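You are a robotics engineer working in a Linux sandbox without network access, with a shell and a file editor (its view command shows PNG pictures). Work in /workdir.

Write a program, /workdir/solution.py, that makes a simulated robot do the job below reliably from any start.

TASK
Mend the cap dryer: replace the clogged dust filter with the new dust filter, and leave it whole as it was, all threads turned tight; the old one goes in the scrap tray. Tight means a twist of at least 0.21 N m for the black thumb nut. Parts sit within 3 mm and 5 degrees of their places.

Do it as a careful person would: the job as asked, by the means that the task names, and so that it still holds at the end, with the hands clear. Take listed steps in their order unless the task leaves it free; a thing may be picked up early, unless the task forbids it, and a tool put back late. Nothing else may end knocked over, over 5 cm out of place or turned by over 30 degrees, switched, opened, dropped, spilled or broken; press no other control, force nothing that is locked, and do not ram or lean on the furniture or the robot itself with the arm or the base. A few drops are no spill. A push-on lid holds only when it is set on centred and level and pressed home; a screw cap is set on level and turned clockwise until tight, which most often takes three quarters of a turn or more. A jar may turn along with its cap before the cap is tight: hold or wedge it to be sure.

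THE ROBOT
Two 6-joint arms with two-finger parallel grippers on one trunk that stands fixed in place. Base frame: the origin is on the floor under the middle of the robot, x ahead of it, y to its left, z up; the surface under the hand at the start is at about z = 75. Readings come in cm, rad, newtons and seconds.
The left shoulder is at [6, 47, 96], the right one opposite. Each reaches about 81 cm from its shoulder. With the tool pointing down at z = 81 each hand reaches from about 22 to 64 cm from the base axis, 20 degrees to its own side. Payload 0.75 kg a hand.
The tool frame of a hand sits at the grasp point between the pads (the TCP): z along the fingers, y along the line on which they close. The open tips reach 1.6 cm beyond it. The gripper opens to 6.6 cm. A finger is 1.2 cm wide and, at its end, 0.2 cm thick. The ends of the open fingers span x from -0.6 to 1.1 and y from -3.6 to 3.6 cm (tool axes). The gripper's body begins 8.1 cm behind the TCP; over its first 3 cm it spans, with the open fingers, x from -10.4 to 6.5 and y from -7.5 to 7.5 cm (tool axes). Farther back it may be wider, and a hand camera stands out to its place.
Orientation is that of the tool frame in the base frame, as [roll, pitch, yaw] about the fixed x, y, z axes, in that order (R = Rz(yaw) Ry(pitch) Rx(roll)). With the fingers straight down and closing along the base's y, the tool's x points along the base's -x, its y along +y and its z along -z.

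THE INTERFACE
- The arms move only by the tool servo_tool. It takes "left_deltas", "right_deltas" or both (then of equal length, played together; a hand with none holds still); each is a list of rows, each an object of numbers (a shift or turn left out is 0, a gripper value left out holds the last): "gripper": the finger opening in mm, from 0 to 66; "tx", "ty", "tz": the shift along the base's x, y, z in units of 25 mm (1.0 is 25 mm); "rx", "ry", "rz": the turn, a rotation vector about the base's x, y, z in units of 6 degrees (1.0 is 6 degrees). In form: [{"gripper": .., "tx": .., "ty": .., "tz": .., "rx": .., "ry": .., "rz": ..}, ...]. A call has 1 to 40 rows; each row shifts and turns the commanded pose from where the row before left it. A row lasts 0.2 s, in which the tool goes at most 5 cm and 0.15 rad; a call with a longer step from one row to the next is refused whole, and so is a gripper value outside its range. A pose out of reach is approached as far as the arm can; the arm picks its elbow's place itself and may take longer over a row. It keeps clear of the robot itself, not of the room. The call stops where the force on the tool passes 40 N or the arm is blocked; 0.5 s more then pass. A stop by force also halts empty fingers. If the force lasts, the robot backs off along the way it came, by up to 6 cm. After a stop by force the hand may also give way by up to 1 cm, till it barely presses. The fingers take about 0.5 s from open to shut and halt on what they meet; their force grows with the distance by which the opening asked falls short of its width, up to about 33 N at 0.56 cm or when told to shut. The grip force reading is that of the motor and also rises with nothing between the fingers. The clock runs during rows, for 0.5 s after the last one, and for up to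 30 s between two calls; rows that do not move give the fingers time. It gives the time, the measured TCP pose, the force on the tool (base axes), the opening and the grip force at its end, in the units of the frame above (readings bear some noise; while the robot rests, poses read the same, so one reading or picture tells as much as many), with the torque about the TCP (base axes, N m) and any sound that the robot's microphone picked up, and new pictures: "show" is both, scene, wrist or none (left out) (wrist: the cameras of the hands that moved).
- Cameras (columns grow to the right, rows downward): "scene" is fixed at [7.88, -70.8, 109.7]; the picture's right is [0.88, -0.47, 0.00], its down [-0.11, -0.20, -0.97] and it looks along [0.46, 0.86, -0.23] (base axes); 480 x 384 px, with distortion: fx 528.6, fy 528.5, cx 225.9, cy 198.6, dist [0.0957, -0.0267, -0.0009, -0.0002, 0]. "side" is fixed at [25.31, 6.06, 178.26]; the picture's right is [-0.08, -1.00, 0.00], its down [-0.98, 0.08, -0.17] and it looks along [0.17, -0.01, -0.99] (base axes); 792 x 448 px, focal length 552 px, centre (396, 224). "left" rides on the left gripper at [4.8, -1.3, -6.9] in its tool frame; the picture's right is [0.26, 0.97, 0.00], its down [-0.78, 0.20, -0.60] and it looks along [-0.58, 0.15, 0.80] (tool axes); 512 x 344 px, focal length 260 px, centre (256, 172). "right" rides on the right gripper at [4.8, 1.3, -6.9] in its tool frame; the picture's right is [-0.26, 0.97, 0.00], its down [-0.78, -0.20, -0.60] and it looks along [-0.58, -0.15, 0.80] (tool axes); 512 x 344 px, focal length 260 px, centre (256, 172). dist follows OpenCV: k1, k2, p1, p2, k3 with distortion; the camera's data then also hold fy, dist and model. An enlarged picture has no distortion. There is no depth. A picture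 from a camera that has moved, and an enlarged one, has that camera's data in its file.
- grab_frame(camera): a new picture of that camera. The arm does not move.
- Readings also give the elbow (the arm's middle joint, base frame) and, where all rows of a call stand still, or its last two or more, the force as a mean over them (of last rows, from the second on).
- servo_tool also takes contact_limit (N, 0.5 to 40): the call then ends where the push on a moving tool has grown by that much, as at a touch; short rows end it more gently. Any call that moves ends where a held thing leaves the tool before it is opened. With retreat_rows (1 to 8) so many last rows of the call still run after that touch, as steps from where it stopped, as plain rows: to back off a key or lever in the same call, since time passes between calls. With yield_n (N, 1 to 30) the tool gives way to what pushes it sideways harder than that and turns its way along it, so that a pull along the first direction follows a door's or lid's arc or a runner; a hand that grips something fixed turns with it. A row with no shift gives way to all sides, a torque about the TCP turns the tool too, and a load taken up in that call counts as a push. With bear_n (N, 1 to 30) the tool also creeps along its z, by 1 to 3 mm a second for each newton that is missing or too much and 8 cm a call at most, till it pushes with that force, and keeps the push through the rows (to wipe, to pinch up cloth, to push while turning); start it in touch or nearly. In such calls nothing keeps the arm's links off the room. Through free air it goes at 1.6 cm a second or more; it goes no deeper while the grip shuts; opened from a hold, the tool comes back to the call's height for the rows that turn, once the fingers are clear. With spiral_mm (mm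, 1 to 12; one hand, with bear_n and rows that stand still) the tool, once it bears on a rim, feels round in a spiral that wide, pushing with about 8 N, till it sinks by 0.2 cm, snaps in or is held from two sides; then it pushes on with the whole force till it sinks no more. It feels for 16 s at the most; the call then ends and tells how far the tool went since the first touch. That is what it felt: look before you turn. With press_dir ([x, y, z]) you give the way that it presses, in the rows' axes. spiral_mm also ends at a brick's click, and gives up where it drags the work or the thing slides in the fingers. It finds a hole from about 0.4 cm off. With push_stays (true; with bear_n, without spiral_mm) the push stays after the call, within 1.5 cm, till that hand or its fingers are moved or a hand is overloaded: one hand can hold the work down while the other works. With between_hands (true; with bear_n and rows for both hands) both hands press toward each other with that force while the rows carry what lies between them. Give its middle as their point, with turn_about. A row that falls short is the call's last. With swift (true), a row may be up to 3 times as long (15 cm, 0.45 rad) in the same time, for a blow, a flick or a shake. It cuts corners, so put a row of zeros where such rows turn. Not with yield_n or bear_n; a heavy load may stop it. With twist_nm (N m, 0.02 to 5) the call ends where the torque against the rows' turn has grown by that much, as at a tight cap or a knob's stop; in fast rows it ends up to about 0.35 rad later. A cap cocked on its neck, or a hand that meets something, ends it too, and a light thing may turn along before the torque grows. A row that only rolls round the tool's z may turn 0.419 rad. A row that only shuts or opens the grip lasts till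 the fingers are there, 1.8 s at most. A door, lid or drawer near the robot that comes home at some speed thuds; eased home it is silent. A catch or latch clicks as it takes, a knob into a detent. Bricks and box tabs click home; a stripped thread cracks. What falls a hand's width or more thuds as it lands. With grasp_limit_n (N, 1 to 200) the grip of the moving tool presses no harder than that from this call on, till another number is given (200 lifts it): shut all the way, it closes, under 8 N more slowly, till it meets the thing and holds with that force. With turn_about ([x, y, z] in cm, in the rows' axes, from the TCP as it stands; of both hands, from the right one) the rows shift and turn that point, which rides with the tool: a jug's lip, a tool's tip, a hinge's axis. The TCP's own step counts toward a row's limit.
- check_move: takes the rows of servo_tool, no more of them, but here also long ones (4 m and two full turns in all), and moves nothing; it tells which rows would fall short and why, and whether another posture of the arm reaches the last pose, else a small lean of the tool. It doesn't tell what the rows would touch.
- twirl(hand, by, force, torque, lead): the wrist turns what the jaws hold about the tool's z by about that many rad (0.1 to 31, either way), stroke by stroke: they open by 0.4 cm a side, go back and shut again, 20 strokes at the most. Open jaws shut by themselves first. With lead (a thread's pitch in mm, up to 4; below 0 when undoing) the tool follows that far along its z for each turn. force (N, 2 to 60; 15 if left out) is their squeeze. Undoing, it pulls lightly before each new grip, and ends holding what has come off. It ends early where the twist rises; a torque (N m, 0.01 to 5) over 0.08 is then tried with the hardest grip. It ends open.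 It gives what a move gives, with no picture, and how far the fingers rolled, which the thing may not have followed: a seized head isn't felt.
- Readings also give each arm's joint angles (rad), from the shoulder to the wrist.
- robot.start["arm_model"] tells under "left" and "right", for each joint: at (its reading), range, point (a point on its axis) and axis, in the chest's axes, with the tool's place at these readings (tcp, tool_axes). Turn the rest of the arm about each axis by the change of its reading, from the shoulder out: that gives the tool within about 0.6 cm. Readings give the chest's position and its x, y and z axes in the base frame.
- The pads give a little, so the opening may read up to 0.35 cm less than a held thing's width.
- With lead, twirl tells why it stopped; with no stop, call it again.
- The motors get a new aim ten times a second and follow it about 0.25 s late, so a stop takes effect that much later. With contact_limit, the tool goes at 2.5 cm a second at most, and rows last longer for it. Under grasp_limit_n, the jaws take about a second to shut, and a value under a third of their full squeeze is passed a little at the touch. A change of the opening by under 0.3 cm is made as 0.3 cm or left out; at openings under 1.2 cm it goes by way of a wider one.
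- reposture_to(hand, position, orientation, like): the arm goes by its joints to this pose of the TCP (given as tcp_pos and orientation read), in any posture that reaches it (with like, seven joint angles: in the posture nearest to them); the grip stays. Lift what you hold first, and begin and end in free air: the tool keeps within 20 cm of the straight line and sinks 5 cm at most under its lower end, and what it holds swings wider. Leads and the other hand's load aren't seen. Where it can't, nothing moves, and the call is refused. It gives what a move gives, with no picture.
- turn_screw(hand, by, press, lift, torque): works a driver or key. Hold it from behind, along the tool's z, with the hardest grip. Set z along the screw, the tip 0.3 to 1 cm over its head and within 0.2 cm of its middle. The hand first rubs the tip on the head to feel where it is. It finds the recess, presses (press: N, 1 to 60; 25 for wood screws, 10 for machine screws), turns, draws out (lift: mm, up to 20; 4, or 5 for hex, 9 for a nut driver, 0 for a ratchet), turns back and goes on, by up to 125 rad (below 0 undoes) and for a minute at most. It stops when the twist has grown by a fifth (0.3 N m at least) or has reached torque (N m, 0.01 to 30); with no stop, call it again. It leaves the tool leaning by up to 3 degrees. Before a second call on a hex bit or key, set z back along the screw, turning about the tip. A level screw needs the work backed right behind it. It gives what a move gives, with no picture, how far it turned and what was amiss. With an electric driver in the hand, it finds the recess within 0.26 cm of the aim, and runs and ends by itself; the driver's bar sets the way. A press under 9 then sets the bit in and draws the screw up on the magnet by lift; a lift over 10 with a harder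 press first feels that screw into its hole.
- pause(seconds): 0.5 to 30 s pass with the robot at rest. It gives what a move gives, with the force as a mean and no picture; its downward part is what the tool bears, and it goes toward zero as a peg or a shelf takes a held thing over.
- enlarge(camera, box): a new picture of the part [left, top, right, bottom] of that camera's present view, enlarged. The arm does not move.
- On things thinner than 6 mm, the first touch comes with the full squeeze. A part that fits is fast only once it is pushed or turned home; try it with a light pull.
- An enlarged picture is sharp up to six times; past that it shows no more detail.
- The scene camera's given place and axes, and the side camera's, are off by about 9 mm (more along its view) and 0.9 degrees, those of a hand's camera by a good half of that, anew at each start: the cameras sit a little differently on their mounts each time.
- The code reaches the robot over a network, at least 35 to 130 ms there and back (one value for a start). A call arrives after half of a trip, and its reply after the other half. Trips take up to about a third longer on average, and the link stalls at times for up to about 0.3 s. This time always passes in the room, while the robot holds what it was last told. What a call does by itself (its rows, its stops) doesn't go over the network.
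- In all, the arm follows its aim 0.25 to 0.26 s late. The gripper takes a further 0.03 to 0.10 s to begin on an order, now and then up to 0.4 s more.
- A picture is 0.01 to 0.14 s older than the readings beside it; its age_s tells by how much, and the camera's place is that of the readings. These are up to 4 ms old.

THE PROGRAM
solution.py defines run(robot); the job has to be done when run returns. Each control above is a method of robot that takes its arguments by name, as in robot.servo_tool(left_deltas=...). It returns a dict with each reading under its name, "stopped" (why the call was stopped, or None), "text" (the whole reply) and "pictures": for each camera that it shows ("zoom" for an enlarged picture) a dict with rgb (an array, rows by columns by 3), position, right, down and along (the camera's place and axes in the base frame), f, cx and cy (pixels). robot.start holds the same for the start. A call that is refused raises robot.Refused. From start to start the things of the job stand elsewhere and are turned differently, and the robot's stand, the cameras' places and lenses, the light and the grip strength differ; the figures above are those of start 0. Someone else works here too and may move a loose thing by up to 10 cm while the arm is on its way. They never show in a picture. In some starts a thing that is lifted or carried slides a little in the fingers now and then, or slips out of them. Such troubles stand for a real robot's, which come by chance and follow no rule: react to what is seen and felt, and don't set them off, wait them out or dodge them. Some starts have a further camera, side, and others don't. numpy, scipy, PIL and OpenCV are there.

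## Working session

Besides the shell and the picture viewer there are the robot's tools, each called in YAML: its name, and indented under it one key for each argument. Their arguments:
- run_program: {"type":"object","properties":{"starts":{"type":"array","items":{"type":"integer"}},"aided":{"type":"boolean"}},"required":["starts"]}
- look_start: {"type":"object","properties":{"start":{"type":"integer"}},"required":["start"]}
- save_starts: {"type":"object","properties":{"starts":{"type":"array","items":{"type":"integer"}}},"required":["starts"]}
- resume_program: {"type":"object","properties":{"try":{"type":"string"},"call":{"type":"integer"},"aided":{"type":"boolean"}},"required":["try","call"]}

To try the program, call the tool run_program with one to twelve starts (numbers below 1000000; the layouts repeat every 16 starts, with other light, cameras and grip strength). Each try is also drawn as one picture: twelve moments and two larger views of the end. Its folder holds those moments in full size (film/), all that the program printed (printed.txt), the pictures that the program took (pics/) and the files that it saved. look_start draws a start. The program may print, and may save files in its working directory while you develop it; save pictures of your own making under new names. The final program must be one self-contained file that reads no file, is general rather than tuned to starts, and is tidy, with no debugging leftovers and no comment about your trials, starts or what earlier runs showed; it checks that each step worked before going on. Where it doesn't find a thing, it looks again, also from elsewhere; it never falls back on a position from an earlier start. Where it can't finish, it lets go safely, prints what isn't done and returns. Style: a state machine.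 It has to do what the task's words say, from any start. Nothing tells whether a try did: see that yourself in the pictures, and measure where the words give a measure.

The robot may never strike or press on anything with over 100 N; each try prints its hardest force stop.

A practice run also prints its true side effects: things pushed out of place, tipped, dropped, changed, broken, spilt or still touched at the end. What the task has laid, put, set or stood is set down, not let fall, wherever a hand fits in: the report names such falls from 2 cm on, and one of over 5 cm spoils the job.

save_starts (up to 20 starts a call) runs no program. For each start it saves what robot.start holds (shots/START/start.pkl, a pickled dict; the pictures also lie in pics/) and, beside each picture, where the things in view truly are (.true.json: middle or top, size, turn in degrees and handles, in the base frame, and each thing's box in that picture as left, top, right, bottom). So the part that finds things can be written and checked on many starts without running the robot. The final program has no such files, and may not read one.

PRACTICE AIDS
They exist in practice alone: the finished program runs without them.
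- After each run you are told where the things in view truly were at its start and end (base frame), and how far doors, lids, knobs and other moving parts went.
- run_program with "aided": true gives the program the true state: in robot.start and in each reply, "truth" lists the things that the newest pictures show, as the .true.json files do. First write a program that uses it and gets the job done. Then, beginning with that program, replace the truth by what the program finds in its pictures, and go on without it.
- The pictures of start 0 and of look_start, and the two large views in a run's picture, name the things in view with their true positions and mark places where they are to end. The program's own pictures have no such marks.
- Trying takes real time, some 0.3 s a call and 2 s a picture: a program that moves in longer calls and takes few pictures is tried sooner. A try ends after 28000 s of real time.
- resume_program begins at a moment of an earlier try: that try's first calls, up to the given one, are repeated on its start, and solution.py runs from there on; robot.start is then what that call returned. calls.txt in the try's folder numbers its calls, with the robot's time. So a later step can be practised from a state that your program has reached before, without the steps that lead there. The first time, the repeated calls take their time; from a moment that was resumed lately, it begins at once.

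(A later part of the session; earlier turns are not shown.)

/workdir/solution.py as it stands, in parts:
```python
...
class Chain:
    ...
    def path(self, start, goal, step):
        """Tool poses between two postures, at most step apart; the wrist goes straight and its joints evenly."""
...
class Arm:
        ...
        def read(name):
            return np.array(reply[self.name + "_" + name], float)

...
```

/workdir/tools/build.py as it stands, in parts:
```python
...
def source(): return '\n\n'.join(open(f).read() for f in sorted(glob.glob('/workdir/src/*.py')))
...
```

run_program:
  starts: [193,198,192,202,203,201,207,194,195,200,204,196]
  aided: false

```text
start 193: the program ran to its end; ended at 2413 s after 1276 calls; force stops 0; side effects: none; picture: runs/049_start193/film.png
truly, at the start (base frame, cm): dryer base middle [45.5, 12.4, 81.5], turned -84.0 degrees; dust filter middle [31.6, 27.0, 77.0], turned -139.0 degrees; air hood middle [45.5, 12.4, 88.0], turned -84.0 degrees; dome cage middle [45.5, 12.4, 93.1], turned -84.0 degrees; black thumb nut middle [44.7, 20.6, 82.5], turned -84.0 degrees; black thumb nut middle [46.3, 4.3, 82.5], turned -84.0 degrees; dryer scrap top [50.3, -24.3, 76.2], turned -90.0 degrees; cap dryer board middle [40.1, 0.1, 75.4], turned -90.0 degrees; scrap tray middle [50.3, -24.3, 77.0], turned -90.0 degrees; box lid middle [56.3, 50.8, 85.0], turned -88.0 degrees; baseball cap middle [59.4, 50.5, 82.4], its own corners [[46.5, 58.4, 78.8], [46.5, 44.1, 77.7], [67.3, 43.0, 81.0], [67.0, 56.6, 83.2]], 71% lying open
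truly, at the end (base frame, cm): dryer base middle [43.5, 12.5, 81.5], turned -91.0 degrees; dust filter middle [43.5, 12.5, 82.5], turned -51.0 degrees; air hood middle [43.4, 12.5, 88.0], turned -91.0 degrees; dome cage middle [43.4, 12.5, 93.1], turned -91.0 degrees; black thumb nut middle [43.6, 20.7, 82.5], turned 11.0 degrees; black thumb nut middle [43.3, 4.3, 82.5], turned 27.0 degrees; clogged dust filter middle [49.8, -23.8, 77.4], turned -134.0 degrees; dryer scrap top [50.3, -24.5, 76.2], turned -90.0 degrees; box lid middle [56.3, 50.8, 85.0], turned -88.0 degrees; baseball cap middle [59.4, 50.5, 82.4], its own corners [[46.5, 58.4, 78.8], [46.5, 44.1, 77.7], [67.3, 43.0, 81.0], [67.0, 56.6, 83.2]], 71% lying open; cap brush middle [50.9, -42.8, 76.6], turned -62.0 degrees; baseball cap middle [57.2, 51.4, 79.9], its own corners [[42.3, 58.0, 76.5], [43.3, 43.0, 76.3], [64.3, 43.8, 76.5], [70.0, 60.7, 81.2]], 68% lying open; storage box middle [56.3, 50.8, 80.0], turned -88.0 degrees
truly, parts that move: lint roller roll turns from 0 (shut) to 360 (open) degrees: 0 at the start, 0 to 0 on the way, 0 at the end
    wrench () 0.10437747436419012
    wrench () 0.2504884283868126
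    wrench () 0.395946749348402
    wrench () 0.44197629439890307
    wrench () 0.04565703220072319
    wrench () 0.03968240852037877
    wrench () 0.06190170116672959
    wrench () 0.3650076924022809
    wrench () 0.39003713288671016
1275 t=2405 real=3718 FINISH  
The new dust filter is in, the dryer is whole with both nuts tight, and the old filter is in the tray.

start 198: the program ran to its end; ended at 2705 s after 1444 calls; force stops 0; side effects: none; picture: runs/049_start198/film.png
truly, at the start (base frame, cm): dryer base middle [49.4, 9.4, 81.5], turned -95.0 degrees; dust filter middle [42.6, 28.6, 77.0], turned 171.0 degrees; air hood middle [49.4, 9.4, 88.0], turned -95.0 degrees; dome cage middle [49.4, 9.4, 93.1], turned -95.0 degrees; black thumb nut middle [50.0, 17.5, 82.5], turned -95.0 degrees; black thumb nut middle [48.7, 1.2, 82.5], turned -95.0 degrees; dryer scrap top [50.9, -20.0, 76.2], turned -91.0 degrees; scrap tray middle [50.9, -20.0, 77.0], turned -91.0 degrees; cap dryer board middle [41.4, 4.7, 75.4], turned -91.0 degrees; box lid middle [56.3, 50.8, 85.0], turned -88.0 degrees; cap brush middle [50.9, -42.8, 76.6], turned -62.0 degrees; baseball cap middle [59.4, 50.4, 82.4], its own corners [[46.5, 58.4, 78.8], [46.5, 44.1, 77.7], [67.3, 43.0, 81.0], [67.0, 56.6, 83.2]], 71% lying open
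truly, at the end (base frame, cm): dryer base middle [48.3, 8.6, 81.5], turned -95.0 degrees; dust filter middle [48.3, 8.6, 82.5], turned -103.0 degrees; air hood middle [48.3, 8.5, 88.0], turned -94.0 degrees; dome cage middle [48.1, 8.6, 93.1], turned -95.0 degrees; black thumb nut middle [49.0, 16.8, 82.5], turned 31.0 degrees; black thumb nut middle [47.7, 0.4, 82.5], turned -47.0 degrees; clogged dust filter middle [51.4, -19.3, 77.4], turned -151.0 degrees; dryer scrap top [51.3, -20.0, 76.2], turned -91.0 degrees; box lid middle [56.3, 50.8, 85.0], turned -88.0 degrees; baseball cap middle [59.4, 50.4, 82.4], its own corners [[46.5, 58.4, 78.8], [46.5, 44.1, 77.7], [67.3, 43.0, 81.0], [67.0, 56.6, 83.2]], 71% lying open; baseball cap middle [57.2, 51.4, 79.9], its own corners [[42.3, 58.0, 76.5], [43.3, 43.0, 76.3], [64.3, 43.8, 76.5], [70.0, 60.7, 81.2]], 68% lying open; cap brush middle [50.9, -42.8, 76.6], turned -62.0 degrees; baseball cap middle [56.9, 51.4, 79.6], its own corners [[43.3, 58.6, 75.6], [43.9, 43.2, 75.6], [64.7, 45.3, 76.4], [64.8, 58.8, 76.6]], 70% lying open; storage box middle [56.3, 50.8, 80.0], turned -88.0 degrees
truly, parts that move: lint roller roll turns from 0 (shut) to 360 (open) degrees: 0 at the start, 0 to 0 on the way, 0 at the end
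780 t=1474 real=2366 RECOVER charcoal filter !!!!!! the charcoal filter isn't where it was
    wrench () 0.021799247951764
    wrench () 0.13606993072456602
    wrench () 0.40206350591651174
    wrench () 0.39085580908846984
    wrench () 0.10955192650269541
    wrench () 0.3631423612041047
    wrench () 0.44192753255510103
1443 t=2698 real=3962 FINISH  
The new dust filter is in, the dryer is whole with both nuts tight, and the old filter is in the tray.

start 192: the program ran to its end; ended at 3430 s after 2045 calls; force stops 0; side effects: none; picture: runs/049_start192/film.png
truly, at the start (base frame, cm): dryer base middle [44.8, 5.8, 81.5], turned -51.0 degrees; dust filter middle [35.2, 32.6, 77.0], turned 12.0 degrees; air hood middle [44.8, 5.8, 88.0], turned -51.0 degrees; dome cage middle [44.8, 5.8, 93.1], turned -51.0 degrees; black thumb nut middle [39.6, 12.2, 82.5], turned -51.0 degrees; black thumb nut middle [50.0, -0.5, 82.5], turned -51.0 degrees; dryer scrap top [55.1, -19.8, 76.2], turned -90.0 degrees; cap dryer board middle [45.0, 4.7, 75.4], turned -90.0 degrees; scrap tray middle [55.1, -19.8, 77.0], turned -90.0 degrees; cap brush middle [55.9, -37.8, 76.6], turned -62.0 degrees
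truly, at the end (base frame, cm): dryer base middle [45.4, 3.0, 81.5], turned -59.0 degrees; dust filter middle [45.4, 3.0, 82.5], turned 136.0 degrees; air hood middle [45.3, 3.1, 88.0], turned -59.0 degrees; dome cage middle [45.3, 3.0, 93.1], turned -59.0 degrees; black thumb nut middle [41.1, 10.0, 82.5], turned 34.0 degrees; black thumb nut middle [49.7, -4.0, 82.5], turned -47.0 degrees; clogged dust filter middle [55.0, -19.1, 77.4], turned -165.0 degrees; dryer scrap top [55.3, -19.3, 76.2], turned -85.0 degrees; box lid middle [61.3, 55.8, 85.0], turned -88.0 degrees
truly, parts that move: lint roller roll turns from 0 (shut) to 360 (open) degrees: 0 at the start, 0 to 0 on the way, 0 at the end
708 t=1100 real=2251 RECOVER first thumb nut !!!!!! the first thumb nut doesn't come off
    wrench () 0.1397395842904801
    wrench () 0.35194592688946513
    wrench () 0.41286753291156675
    wrench () 0.31665589198088195
    wrench () 0.3176781544024049
2044 t=3421 real=4911 FINISH  
The new dust filter is in, the dryer is whole with both nuts tight, and the old filter is in the tray.

start 202: the program ran to its end; ended at 2389 s after 1242 calls; force stops 0; side effects: none; picture: runs/049_start202/film.png
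truly, at the start (base frame, cm): dryer base middle [43.3, 1.7, 81.5], turned -44.0 degrees; dust filter middle [37.1, 26.8, 77.0], turned -113.0 degrees; air hood middle [43.3, 1.7, 88.0], turned -44.0 degrees; dome cage middle [43.3, 1.7, 93.1], turned -44.0 degrees; black thumb nut middle [37.3, 7.4, 82.5], turned -44.0 degrees; black thumb nut middle [49.2, -3.9, 82.5], turned -44.0 degrees; dryer scrap top [54.2, -18.9, 76.2], turned -91.0 degrees; cap dryer board middle [44.5, 5.7, 75.4], turned -91.0 degrees; scrap tray middle [54.2, -18.9, 77.0], turned -91.0 degrees; cap brush middle [55.9, -37.8, 76.6], turned -62.0 degrees; cap dryer leaflet middle [78.3, 10.7, 88.3], turned -100.0 degrees
truly, at the end (base frame, cm): dryer base middle [42.8, 0.7, 81.5], turned -49.0 degrees; dust filter middle [42.8, 0.8, 82.5], turned 14.0 degrees; air hood middle [42.8, 0.7, 88.0], turned -49.0 degrees; dome cage middle [42.8, 0.7, 93.1], turned -49.0 degrees; black thumb nut middle [37.4, 6.9, 82.5], turned -114.0 degrees; black thumb nut middle [48.2, -5.4, 82.5], turned -97.0 degrees; clogged dust filter middle [54.7, -18.8, 77.4], turned -136.0 degrees; dryer scrap top [54.6, -18.7, 76.2], turned -90.0 degrees; box lid middle [61.3, 55.8, 85.0], turned -88.0 degrees
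truly, parts that move: lint roller roll turns from 0 (shut) to 360 (open) degrees: 0 at the start, 0 to 0 on the way, 0 at the end
710 t=1359 real=2158 RECOVER air hood !!!!!! something is under the left hand
752 t=1416 real=2253 RECOVER air hood !!!!!! stopped in row 5 (left hand): the held thing left the tool; the commanded pose is now the measured one
    wrench () 0.4249304149326546
    wrench () 0.4822816664991124
    wrench () 0.36630292733278824
    wrench () 0.36864249462433485
1241 t=2381 real=3642 FINISH  
The new dust filter is in, the dryer is whole with both nuts tight, and the old filter is in the tray.

start 203: the program ran to its end; ended at 2634 s after 1392 calls; force stops 0; side effects: none; picture: runs/049_start203/film.png
truly, at the start (base frame, cm): dryer base middle [52.2, 16.4, 81.5], turned -113.0 degrees; dust filter middle [37.3, 21.4, 77.0], turned -90.0 degrees; air hood middle [52.2, 16.4, 88.0], turned -113.0 degrees; dome cage middle [52.2, 16.4, 93.1], turned -113.0 degrees; black thumb nut middle [55.4, 23.9, 82.5], turned -113.0 degrees; black thumb nut middle [49.0, 8.9, 82.5], turned -113.0 degrees; dryer scrap top [54.7, -15.7, 76.2], turned -159.0 degrees; cap dryer board middle [47.2, 1.3, 75.4], turned -90.0 degrees; box lid middle [61.3, 50.8, 85.0], turned -88.0 degrees; baseball cap middle [64.4, 50.5, 82.4], its own corners [[51.5, 58.4, 78.8], [51.5, 44.1, 77.7], [72.3, 43.0, 81.0], [72.0, 56.6, 83.2]], 71% lying open; scrap tray middle [54.7, -15.7, 77.0], turned -159.0 degrees; baseball cap middle [62.2, 51.4, 79.9], its own corners [[47.3, 58.0, 76.5], [48.3, 43.0, 76.3], [69.3, 43.8, 76.5], [75.0, 60.7, 81.2]], 68% lying open; storage box middle [61.3, 50.8, 80.0], turned -88.0 degrees
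truly, at the end (base frame, cm): dryer base middle [51.1, 17.4, 81.5], turned -105.0 degrees; dust filter middle [51.2, 17.4, 82.5], turned -14.0 degrees; air hood middle [51.1, 17.3, 88.0], turned -105.0 degrees; dome cage middle [51.0, 17.2, 93.1], turned -106.0 degrees; black thumb nut middle [53.3, 25.3, 82.5], turned -158.0 degrees; black thumb nut middle [48.9, 9.5, 82.5], turned 161.0 degrees; clogged dust filter middle [54.9, -15.9, 77.4], turned -129.0 degrees; dryer scrap top [55.4, -16.1, 76.2], turned -160.0 degrees; box lid middle [61.3, 50.8, 85.0], turned -88.0 degrees; baseball cap middle [64.4, 50.5, 82.4], its own corners [[51.5, 58.4, 78.8], [51.5, 44.1, 77.7], [72.3, 43.0, 81.0], [72.0, 56.6, 83.2]], 71% lying open; cap brush middle [55.9, -42.8, 76.6], turned -62.0 degrees
truly, parts that move: lint roller roll turns from 0 (shut) to 360 (open) degrees: 0 at the start, 0 to 0 on the way, 0 at the end
231 t=579 real=998 RECOVER second thumb nut !!!!!! the second thumb nut doesn't show on its stud
    wrench () 0.0439210849284945
    wrench () 0.032383272000135604
    wrench () 0.06442542037746955
    wrench () 0.036819660692704245
    wrench () 0.05075272806802257
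    wrench () 0.026584694972603684
    wrench () 0.17533200059816453
    wrench () 0.3754449331048335
    wrench () 0.38599530914923164
    wrench () 0.24217247864205002
    wrench () 0.32847507776941715
    wrench () 0.3655196265086603
1391 t=2627 real=3936 FINISH  
The new dust filter is in, the dryer is whole with both nuts tight, and the old filter is in the tray.

start 201: the program ran to its end; ended at 2344 s after 1187 calls; force stops 0; side effects: none; picture: runs/049_start201/film.png
truly, at the start (base frame, cm): dryer base middle [39.5, 6.2, 81.5], turned -127.0 degrees; dust filter middle [32.3, 31.1, 77.0], turned -166.0 degrees; air hood middle [39.5, 6.2, 88.0], turned -127.0 degrees; dome cage middle [39.5, 6.2, 93.1], turned -127.0 degrees; black thumb nut middle [44.4, 12.7, 82.5], turned -127.0 degrees; black thumb nut middle [34.6, -0.4, 82.5], turned -127.0 degrees; dryer scrap top [53.6, -19.2, 76.2], turned -88.0 degrees; cap dryer board middle [42.8, 5.0, 75.4], turned -88.0 degrees; scrap tray middle [53.6, -19.2, 77.0], turned -88.0 degrees
truly, at the end (base frame, cm): dryer base middle [38.6, 6.6, 81.5], turned -123.0 degrees; dust filter middle [38.6, 6.5, 82.5], turned -112.0 degrees; air hood middle [38.5, 6.5, 88.0], turned -123.0 degrees; dome cage middle [38.4, 6.6, 93.1], turned -123.0 degrees; black thumb nut middle [43.1, 13.4, 82.5], turned -87.0 degrees; black thumb nut middle [34.1, -0.3, 82.5], turned -175.0 degrees; clogged dust filter middle [53.5, -19.3, 77.4], turned 124.0 degrees; dryer scrap top [53.9, -18.8, 76.2], turned -89.0 degrees; box lid middle [56.3, 50.8, 85.0], turned -88.0 degrees; cap brush middle [50.9, -42.8, 76.6], turned -62.0 degrees; baseball cap middle [59.4, 50.4, 82.4], its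 own corners [[46.5, 58.4, 78.8], [46.5, 44.1, 77.7], [67.3, 43.0, 81.0], [67.0, 56.6, 83.2]], 71% lying open; baseball cap middle [57.2, 51.4, 79.9], its own corners [[42.3, 58.0, 76.5], [43.3, 43.0, 76.3], [64.3, 43.8, 76.5], [70.0, 60.7, 81.2]], 68% lying open; baseball cap middle [56.9, 51.4, 79.6], its own corners [[43.3, 58.6, 75.6], [43.9, 43.2, 75.6], [64.7, 45.3, 76.4], [64.8, 58.8, 76.6]], 70% lying open; storage box middle [56.3, 50.8, 80.0], turned -88.0 degrees; lint roller roll middle [52.2, -60.7, 77.6], turned to 0.0 degrees (shut 0.0, open 360.0)
truly, parts that move: lint roller roll turns from 0 (shut) to 360 (open) degrees: 0 at the start, 0 to 0 on the way, 0 at the end
    wrench () 0.1251157097911655
    wrench () 0.06925355189357443
    wrench () 0.022126426761673555
    wrench () 0.1552240625867488
    wrench () 0.4095733639293414
    wrench () 0.43849759121586984
    wrench () 0.12677258097651786
    wrench () 0.45601031778925805
    wrench () 0.41468932880476417
1186 t=2336 real=3623 FINISH  
The new dust filter is in, the dryer is whole with both nuts tight, and the old filter is in the tray.

start 207: the program ran to its end; ended at 2266 s after 1100 calls; force stops 0; side effects: none; picture: runs/049_start207/film.png
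truly, at the start (base frame, cm): dryer base middle [31.3, 5.1, 81.5], turned -101.0 degrees; dust filter middle [34.8, 32.2, 77.0], turned 87.0 degrees; air hood middle [31.3, 5.1, 88.0], turned -101.0 degrees; dome cage middle [31.3, 5.1, 93.1], turned -101.0 degrees; black thumb nut middle [32.9, 13.1, 82.5], turned -101.0 degrees; black thumb nut middle [29.7, -3.0, 82.5], turned -101.0 degrees; dryer scrap top [47.8, -17.4, 76.2], turned -91.0 degrees; scrap tray middle [47.8, -17.4, 77.0], turned -91.0 degrees; cap dryer board middle [38.2, 7.3, 75.4], turned -91.0 degrees; cap brush middle [45.9, -37.8, 76.6], turned -62.0 degrees; cap dryer leaflet middle [70.8, 16.3, 88.3], turned -85.0 degrees
truly, at the end (base frame, cm): dryer base middle [31.6, 4.5, 81.5], turned -101.0 degrees; dust filter middle [31.6, 4.5, 82.5], turned 164.0 degrees; air hood middle [31.5, 4.4, 88.0], turned -102.0 degrees; dome cage middle [31.5, 4.4, 93.1], turned -101.0 degrees; black thumb nut middle [33.2, 12.6, 82.5], turned 149.0 degrees; black thumb nut middle [30.0, -3.5, 82.5], turned 149.0 degrees; clogged dust filter middle [47.8, -16.8, 77.4], turned -121.0 degrees; dryer scrap top [47.8, -17.4, 76.2], turned -91.0 degrees; box lid middle [51.3, 55.8, 85.0], turned -88.0 degrees; cap brush middle [45.9, -37.8, 76.6], turned -62.0 degrees; baseball cap middle [54.4, 55.4, 82.4], its own corners [[41.5, 63.4, 78.8], [41.5, 49.1, 77.7], [62.3, 48.0, 81.0], [62.0, 61.6, 83.2]], 71% lying open; baseball cap middle [52.2, 56.4, 79.9], its own corners [[37.3, 63.0, 76.5], [38.3, 48.0, 76.3], [59.3, 48.8, 76.5], [65.0, 65.7, 81.2]], 68% lying open; lint roller roll middle [47.2, -55.7, 77.6], turned to 0.0 degrees (shut 0.0, open 360.0); baseball cap middle [51.9, 56.4, 79.6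], its own corners [[38.3, 63.6, 75.6], [38.9, 48.2, 75.6], [59.7, 50.3, 76.4], [59.8, 63.9, 76.6]], 70% lying open; storage box middle [51.3, 55.8, 80.0], turned -88.0 degrees; lint roller middle [46.5, -60.8, 77.6], turned 82.0 degrees
truly, parts that move: lint roller roll turns from 0 (shut) to 360 (open) degrees: 0 at the start, 0 to 0 on the way, 0 at the end
    wrench () 0.23786403229857642
    wrench () 0.28802374383692164
    wrench () 0.3961666457388974
    wrench () 0.16732853786922378
    wrench () 0.36538331102203014
    wrench () 0.4468312578332312
1099 t=2258 real=3537 FINISH  
The new dust filter is in, the dryer is whole with both nuts tight, and the old filter is in the tray.

start 194: the program ran to its end; ended at 2751 s after 1606 calls; force stops 0; side effects: none; picture: runs/049_start194/film.png
truly, at the start (base frame, cm): dryer base middle [48.3, 7.7, 81.5], turned -88.0 degrees; dust filter middle [34.9, 30.7, 77.0], turned 142.0 degrees; air hood middle [48.3, 7.7, 88.0], turned -88.0 degrees; dome cage middle [48.3, 7.7, 93.1], turned -88.0 degrees; black thumb nut middle [48.0, 15.9, 82.5], turned -88.0 degrees; black thumb nut middle [48.6, -0.5, 82.5], turned -88.0 degrees; dryer scrap top [51.2, -14.7, 76.2], turned -91.0 degrees; scrap tray middle [51.2, -14.7, 77.0], turned -91.0 degrees; cap dryer board middle [41.5, 9.9, 75.4], turned -91.0 degrees; cap brush middle [50.9, -32.8, 76.6], turned -62.0 degrees
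truly, at the end (base frame, cm): dryer base middle [48.3, 7.5, 81.5], turned -82.0 degrees; dust filter middle [48.2, 7.5, 82.5], turned -121.0 degrees; air hood middle [48.4, 7.4, 88.0], turned -82.0 degrees; dome cage middle [48.5, 7.5, 93.1], turned -83.0 degrees; black thumb nut middle [47.2, 15.6, 82.5], turned -6.0 degrees; black thumb nut middle [49.3, -0.7, 82.5], turned 98.0 degrees; clogged dust filter middle [51.7, -14.4, 77.4], turned 161.0 degrees; dryer scrap top [51.7, -14.3, 76.2], turned -91.0 degrees; cap brush middle [50.9, -32.8, 76.6], turned -62.0 degrees; lint roller roll middle [52.2, -50.7, 77.6], turned to 0.0 degrees (shut 0.0, open 360.0); box lid middle [56.3, 60.8, 85.0], turned -88.0 degrees; lint roller middle [51.5, -55.8, 77.6], turned 82.0 degrees; baseball cap middle [59.4, 60.5, 82.4], its own corners [[46.5, 68.4, 78.8], [46.5, 54.1, 77.7], [67.3, 53.0, 81.0], [67.0, 66.6, 83.2]], 71% lying open
truly, parts that move: lint roller roll turns from 0 (shut) to 360 (open) degrees: 0 at the start, 0 to 0 on the way, 0 at the end
    wrench () 0.0421583160217861
    wrench () 0.04454188845826784
    wrench () 0.0029525236460720278
    wrench () 0.003922928046313043
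    wrench () 0.07976354616014135
    wrench () 0.010664181154242197
    wrench () 0.00830105156018248
    wrench () 0.0
    wrench () 0.2380819502314845
    wrench () 0.31450052412942153
    wrench () 0.3276081573740559
1240 t=2160 real=3410 RECOVER first thumb nut !!!!!! the first thumb nut doesn't find its seat
1339 t=2342 real=3646 RECOVER first thumb nut !!!!!! stopped in row 2 (right hand): the held thing left the tool; the commanded pose is now the measured one
    wrench () 0.07037581532694212
    wrench () 0.09012510580097638
    wrench () 0.22289330044862002
    wrench () 0.31026091268381684
    wrench () 0.32980431407702593
1547 t=2661 real=3931 RECOVER dome cage !!!!!! the dome cage isn't where it was
1605 t=2742 real=3997 FINISH  
The new dust filter is in, the dryer is whole with both nuts tight, and the old filter is in the tray.

start 195: the program ran to its end; ended at 2267 s after 1086 calls; force stops 0; side effects: none; picture: runs/049_start195/film.png
truly, at the start (base frame, cm): dryer base middle [36.7, -8.9, 81.5], turned -98.0 degrees; dust filter middle [36.1, 21.9, 77.0], turned 78.0 degrees; air hood middle [36.7, -8.9, 88.0], turned -98.0 degrees; dome cage middle [36.7, -8.9, 93.1], turned -98.0 degrees; black thumb nut middle [37.8, -0.8, 82.5], turned -98.0 degrees; black thumb nut middle [35.5, -17.1, 82.5], turned -98.0 degrees; dryer scrap top [53.5, -27.2, 76.2], turned -89.0 degrees; cap dryer board middle [43.1, -2.9, 75.4], turned -89.0 degrees; scrap tray middle [53.5, -27.2, 77.0], turned -89.0 degrees; cap brush middle [50.9, -47.8, 76.6], turned -62.0 degrees; cap dryer leaflet middle [76.0, 1.5, 88.3], turned -84.0 degrees
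truly, at the end (base frame, cm): dryer base middle [36.5, -10.7, 81.5], turned -98.0 degrees; dust filter middle [36.5, -10.7, 82.5], turned 159.0 degrees; air hood middle [36.5, -10.8, 88.0], turned -98.0 degrees; dome cage middle [36.5, -10.7, 93.1], turned -98.0 degrees; black thumb nut middle [37.6, -2.5, 82.5], turned -63.0 degrees; black thumb nut middle [35.3, -18.8, 82.5], turned -74.0 degrees; clogged dust filter middle [53.3, -27.1, 77.4], turned 14.0 degrees; dryer scrap top [53.9, -27.0, 76.2], turned -89.0 degrees; box lid middle [56.3, 45.8, 85.0], turned -88.0 degrees; baseball cap middle [59.4, 45.4, 82.4], its own corners [[46.5, 53.4, 78.8], [46.5, 39.1, 77.7], [67.3, 38.0, 81.0], [67.0, 51.6, 83.2]], 71% lying open; cap brush middle [50.9, -47.8, 76.6], turned -62.0 degrees; baseball cap middle [57.2, 46.4, 79.9], its own corners [[42.3, 53.0, 76.5], [43.3, 38.0, 76.3], [64.3, 38.8, 76.5], [70.0, 55.7, 81.2]], 68% lying open; baseball cap middle [56.9, 46.4, 79.6], its own corners [[43.3, 53.6, 75.6], [43.9, 38.2, 75.6], [64.7, 40.3, 76.4], [64.8, 53.8, 76.6]], 70% lying open; storage box middle [56.3, 45.8, 80.0], turned -88.0 degrees
truly, parts that move: lint roller roll turns from 0 (shut) to 360 (open) degrees: 0 at the start, 0 to 0 on the way, 0 at the end
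    wrench () 0.08621205334116377
    wrench () 0.3254217420999649
    wrench () 0.45585082262142207
    wrench () 0.33281134899921005
    wrench () 0.5033953088345754
1085 t=2257 real=3618 FINISH  
The new dust filter is in, the dryer is whole with both nuts tight, and the old filter is in the tray.

start 200: the program ran to its end; ended at 2212 s after 1042 calls; force stops 0; side effects: none; picture: runs/049_start200/film.png
truly, at the start (base frame, cm): dryer base middle [31.6, 0.7, 81.5], turned -90.0 degrees; dust filter middle [32.5, 28.5, 77.0], turned -135.0 degrees; air hood middle [31.6, 0.7, 88.0], turned -90.0 degrees; dome cage middle [31.6, 0.7, 93.1], turned -90.0 degrees; black thumb nut middle [31.6, 8.9, 82.5], turned -90.0 degrees; black thumb nut middle [31.5, -7.5, 82.5], turned -90.0 degrees; dryer scrap top [47.0, -16.6, 76.2], turned -91.0 degrees; cap dryer board middle [37.3, 8.1, 75.4], turned -91.0 degrees; scrap tray middle [47.0, -16.6, 77.0], turned -91.0 degrees; cap dryer leaflet middle [71.6, 11.1, 88.3], turned -101.0 degrees
truly, at the end (base frame, cm): dryer base middle [32.1, 1.3, 81.5], turned -87.0 degrees; dust filter middle [32.1, 1.3, 82.5], turned -41.0 degrees; air hood middle [32.1, 1.4, 88.0], turned -87.0 degrees; dome cage middle [32.1, 1.3, 93.1], turned -87.0 degrees; black thumb nut middle [31.7, 9.5, 82.5], turned -167.0 degrees; black thumb nut middle [32.5, -6.9, 82.5], turned 148.0 degrees; clogged dust filter middle [47.1, -16.6, 77.4], turned -106.0 degrees; dryer scrap top [47.2, -16.4, 76.2], turned -91.0 degrees; box lid middle [51.3, 55.8, 85.0], turned -88.0 degrees; cap brush middle [45.9, -37.8, 76.6], turned -62.0 degrees; baseball cap middle [54.4, 55.5, 82.4], its own corners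 [[41.5, 63.4, 78.8], [41.5, 49.1, 77.7], [62.3, 48.0, 81.0], [62.0, 61.6, 83.2]], 71% lying open; baseball cap middle [52.2, 56.4, 79.9], its own corners [[37.3, 63.0, 76.5], [38.3, 48.0, 76.3], [59.3, 48.8, 76.5], [65.0, 65.7, 81.2]], 68% lying open; baseball cap middle [51.9, 56.4, 79.6], its own corners [[38.3, 63.6, 75.6], [38.9, 48.2, 75.6], [59.7, 50.3, 76.4], [59.8, 63.9, 76.6]], 70% lying open; lint roller roll middle [47.2, -55.7, 77.6], turned to 0.0 degrees (shut 0.0, open 360.0); storage box middle [51.3, 55.8, 80.0], turned -88.0 degrees; lint roller middle [46.5, -60.8, 77.6], turned 82.0 degrees
truly, parts that move: lint roller roll turns from 0 (shut) to 360 (open) degrees: 0 at the start, 0 to 0 on the way, 0 at the end
    wrench () 0.15478276517168998
    wrench () 0.4867409852274954
    wrench () 0.47403842811138575
    wrench () 0.44302778594736214
    wrench () 0.43675668897328246
1041 t=2204 real=3425 FINISH  
The new dust filter is in, the dryer is whole with both nuts tight, and the old filter is in the tray.

start 204: the program ran to its end; ended at 2262 s after 1049 calls; force stops 0; side effects: none; picture: runs/049_start204/film.png
truly, at the start (base frame, cm): dryer base middle [36.1, 13.5, 81.5], turned -128.0 degrees; dust filter middle [33.2, 35.3, 77.0], turned -88.0 degrees; air hood middle [36.1, 13.5, 88.0], turned -128.0 degrees; dome cage middle [36.1, 13.5, 93.1], turned -128.0 degrees; black thumb nut middle [41.1, 20.0, 82.5], turned -128.0 degrees; black thumb nut middle [31.1, 7.0, 82.5], turned -128.0 degrees; dryer scrap top [46.5, -12.5, 76.2], turned -90.0 degrees; scrap tray middle [46.5, -12.5, 77.0], turned -90.0 degrees; box lid middle [51.3, 60.8, 85.0], turned -88.0 degrees; cap dryer board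 middle [36.5, 12.0, 75.4], turned -90.0 degrees; baseball cap middle [54.4, 60.5, 82.4], its own corners [[41.5, 68.4, 78.8], [41.5, 54.1, 77.7], [62.3, 53.0, 81.0], [62.0, 66.6, 83.2]], 71% lying open; baseball cap middle [52.2, 61.4, 79.9], its own corners [[37.3, 68.0, 76.5], [38.3, 53.0, 76.3], [59.3, 53.8, 76.5], [65.0, 70.7, 81.2]], 68% lying open; storage box middle [51.3, 60.8, 80.0], turned -88.0 degrees; cap brush middle [45.9, -32.8, 76.6], turned -62.0 degrees; cap dryer leaflet middle [71.6, 13.1, 88.3], turned -92.0 degrees
truly, at the end (base frame, cm): dryer base middle [35.7, 14.2, 81.5], turned -125.0 degrees; dust filter middle [35.6, 14.3, 82.5], turned -33.0 degrees; air hood middle [35.7, 14.3, 88.0], turned -124.0 degrees; dome cage middle [35.7, 14.3, 93.1], turned -125.0 degrees; black thumb nut middle [40.4, 21.0, 82.5], turned -15.0 degrees; black thumb nut middle [31.1, 7.5, 82.5], turned 74.0 degrees; clogged dust filter middle [47.0, -12.5, 77.4], turned -179.0 degrees; dryer scrap top [46.8, -12.6, 76.2], turned -90.0 degrees; cap brush middle [45.9, -32.8, 76.6], turned -62.0 degrees; lint roller roll middle [47.2, -50.7, 77.6], turned to 0.0 degrees (shut 0.0, open 360.0); box lid middle [51.3, 60.8, 85.0], turned -88.0 degrees; lint roller middle [46.5, -55.8, 77.6], turned 82.0 degrees; baseball cap middle [54.4, 60.5, 82.4], its own corners [[41.5, 68.4, 78.8], [41.5, 54.1, 77.7], [62.3, 53.0, 81.0], [62.0, 66.6, 83.2]], 71% lying open; baseball cap middle [52.2, 61.4, 79.9], its own corners [[37.3, 68.0, 76.5], [38.3, 53.0, 76.3], [59.3, 53.8, 76.5], [65.0, 70.7, 81.2]], 68% lying open; storage box middle [51.3, 60.8, 80.0], turned -88.0 degrees
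truly, parts that move: lint roller roll turns from 0 (shut) to 360 (open) degrees: 0 at the start, 0 to 0 on the way, 0 at the end
    wrench () 0.14293982655034815
    wrench () 0.34912110565582144
    wrench () 0.42730969154321097
    wrench () 0.08545075072053912
    wrench () 0.4627613710660258
    wrench () 0.3671845884481518
1048 t=2253 real=3544 FINISH  
The new dust filter is in, the dryer is whole with both nuts tight, and the old filter is in the tray.

start 196: the program ran to its end; ended at 2287 s after 1120 calls; force stops 0; side effects: none; picture: runs/049_start196/film.png
truly, at the start (base frame, cm): dryer base middle [34.0, 10.4, 81.5], turned -103.0 degrees; dust filter middle [29.4, 32.5, 77.0], turned 156.0 degrees; air hood middle [34.0, 10.4, 88.0], turned -103.0 degrees; dome cage middle [34.0, 10.4, 93.1], turned -103.0 degrees; black thumb nut middle [35.9, 18.4, 82.5], turned -103.0 degrees; black thumb nut middle [32.2, 2.4, 82.5], turned -103.0 degrees; dryer scrap top [46.4, -11.9, 76.2], turned -90.0 degrees; scrap tray middle [46.4, -11.9, 77.0], turned -90.0 degrees; cap dryer board middle [36.6, 12.6, 75.4], turned -90.0 degrees; cap brush middle [45.9, -32.8, 76.6], turned -62.0 degrees; box lid middle [51.3, 60.8, 85.0], turned -88.0 degrees; cap dryer leaflet middle [70.8, 7.0, 88.3], turned -91.0 degrees; baseball cap middle [54.4, 60.4, 82.4], its own corners [[41.5, 68.4, 78.8], [41.5, 54.1, 77.7], [62.3, 53.0, 81.0], [62.0, 66.6, 83.2]], 71% lying open
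truly, at the end (base frame, cm): dryer base middle [34.0, 11.8, 81.5], turned -106.0 degrees; dust filter middle [34.0, 11.9, 82.5], turned -129.0 degrees; air hood middle [34.0, 11.7, 88.0], turned -106.0 degrees; dome cage middle [34.0, 11.7, 93.1], turned -106.0 degrees; black thumb nut middle [36.2, 19.7, 82.5], turned -136.0 degrees; black thumb nut middle [31.7, 3.9, 82.5], turned -115.0 degrees; clogged dust filter middle [46.5, -11.0, 77.4], turned 148.0 degrees; dryer scrap top [46.4, -11.3, 76.2], turned -91.0 degrees; lint roller roll middle [47.2, -50.7, 77.6], turned to 0.0 degrees (shut 0.0, open 360.0); box lid middle [51.3, 60.8, 85.0], turned -88.0 degrees; cap brush middle [45.9, -32.8, 76.6], turned -62.0 degrees; lint roller middle [46.5, -55.8, 77.6], turned 82.0 degrees; baseball cap middle [54.4, 60.4, 82.4], its own corners [[41.5, 68.4, 78.8], [41.5, 54.1, 77.7], [62.3, 53.0, 81.0], [62.0, 66.6, 83.2]], 71% lying open; baseball cap middle [52.2, 61.4, 79.9], its own corners [[37.3, 68.0, 76.5], [38.3, 53.0, 76.3], [59.3, 53.8, 76.5], [65.0, 70.7, 81.2]], 68% lying open; storage box middle [51.3, 60.8, 80.0], turned -88.0 degrees
truly, parts that move: lint roller roll turns from 0 (shut) to 360 (open) degrees: 0 at the start, 0 to 0 on the way, 0 at the end
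    wrench () 0.12281471043980563
    wrench () 0.0
    wrench () 0.091898375141566
    wrench () 0.11952644157691097
    wrench () 0.3518526796949629
    wrench () 0.43648587391900695
    wrench () 0.19032711795623783
    wrench () 0.38893913086453313
    wrench () 0.3906083554781472
1119 t=2278 real=3531 FINISH  
The new dust filter is in, the dryer is whole with both nuts tight, and the old filter is in the tray.
```

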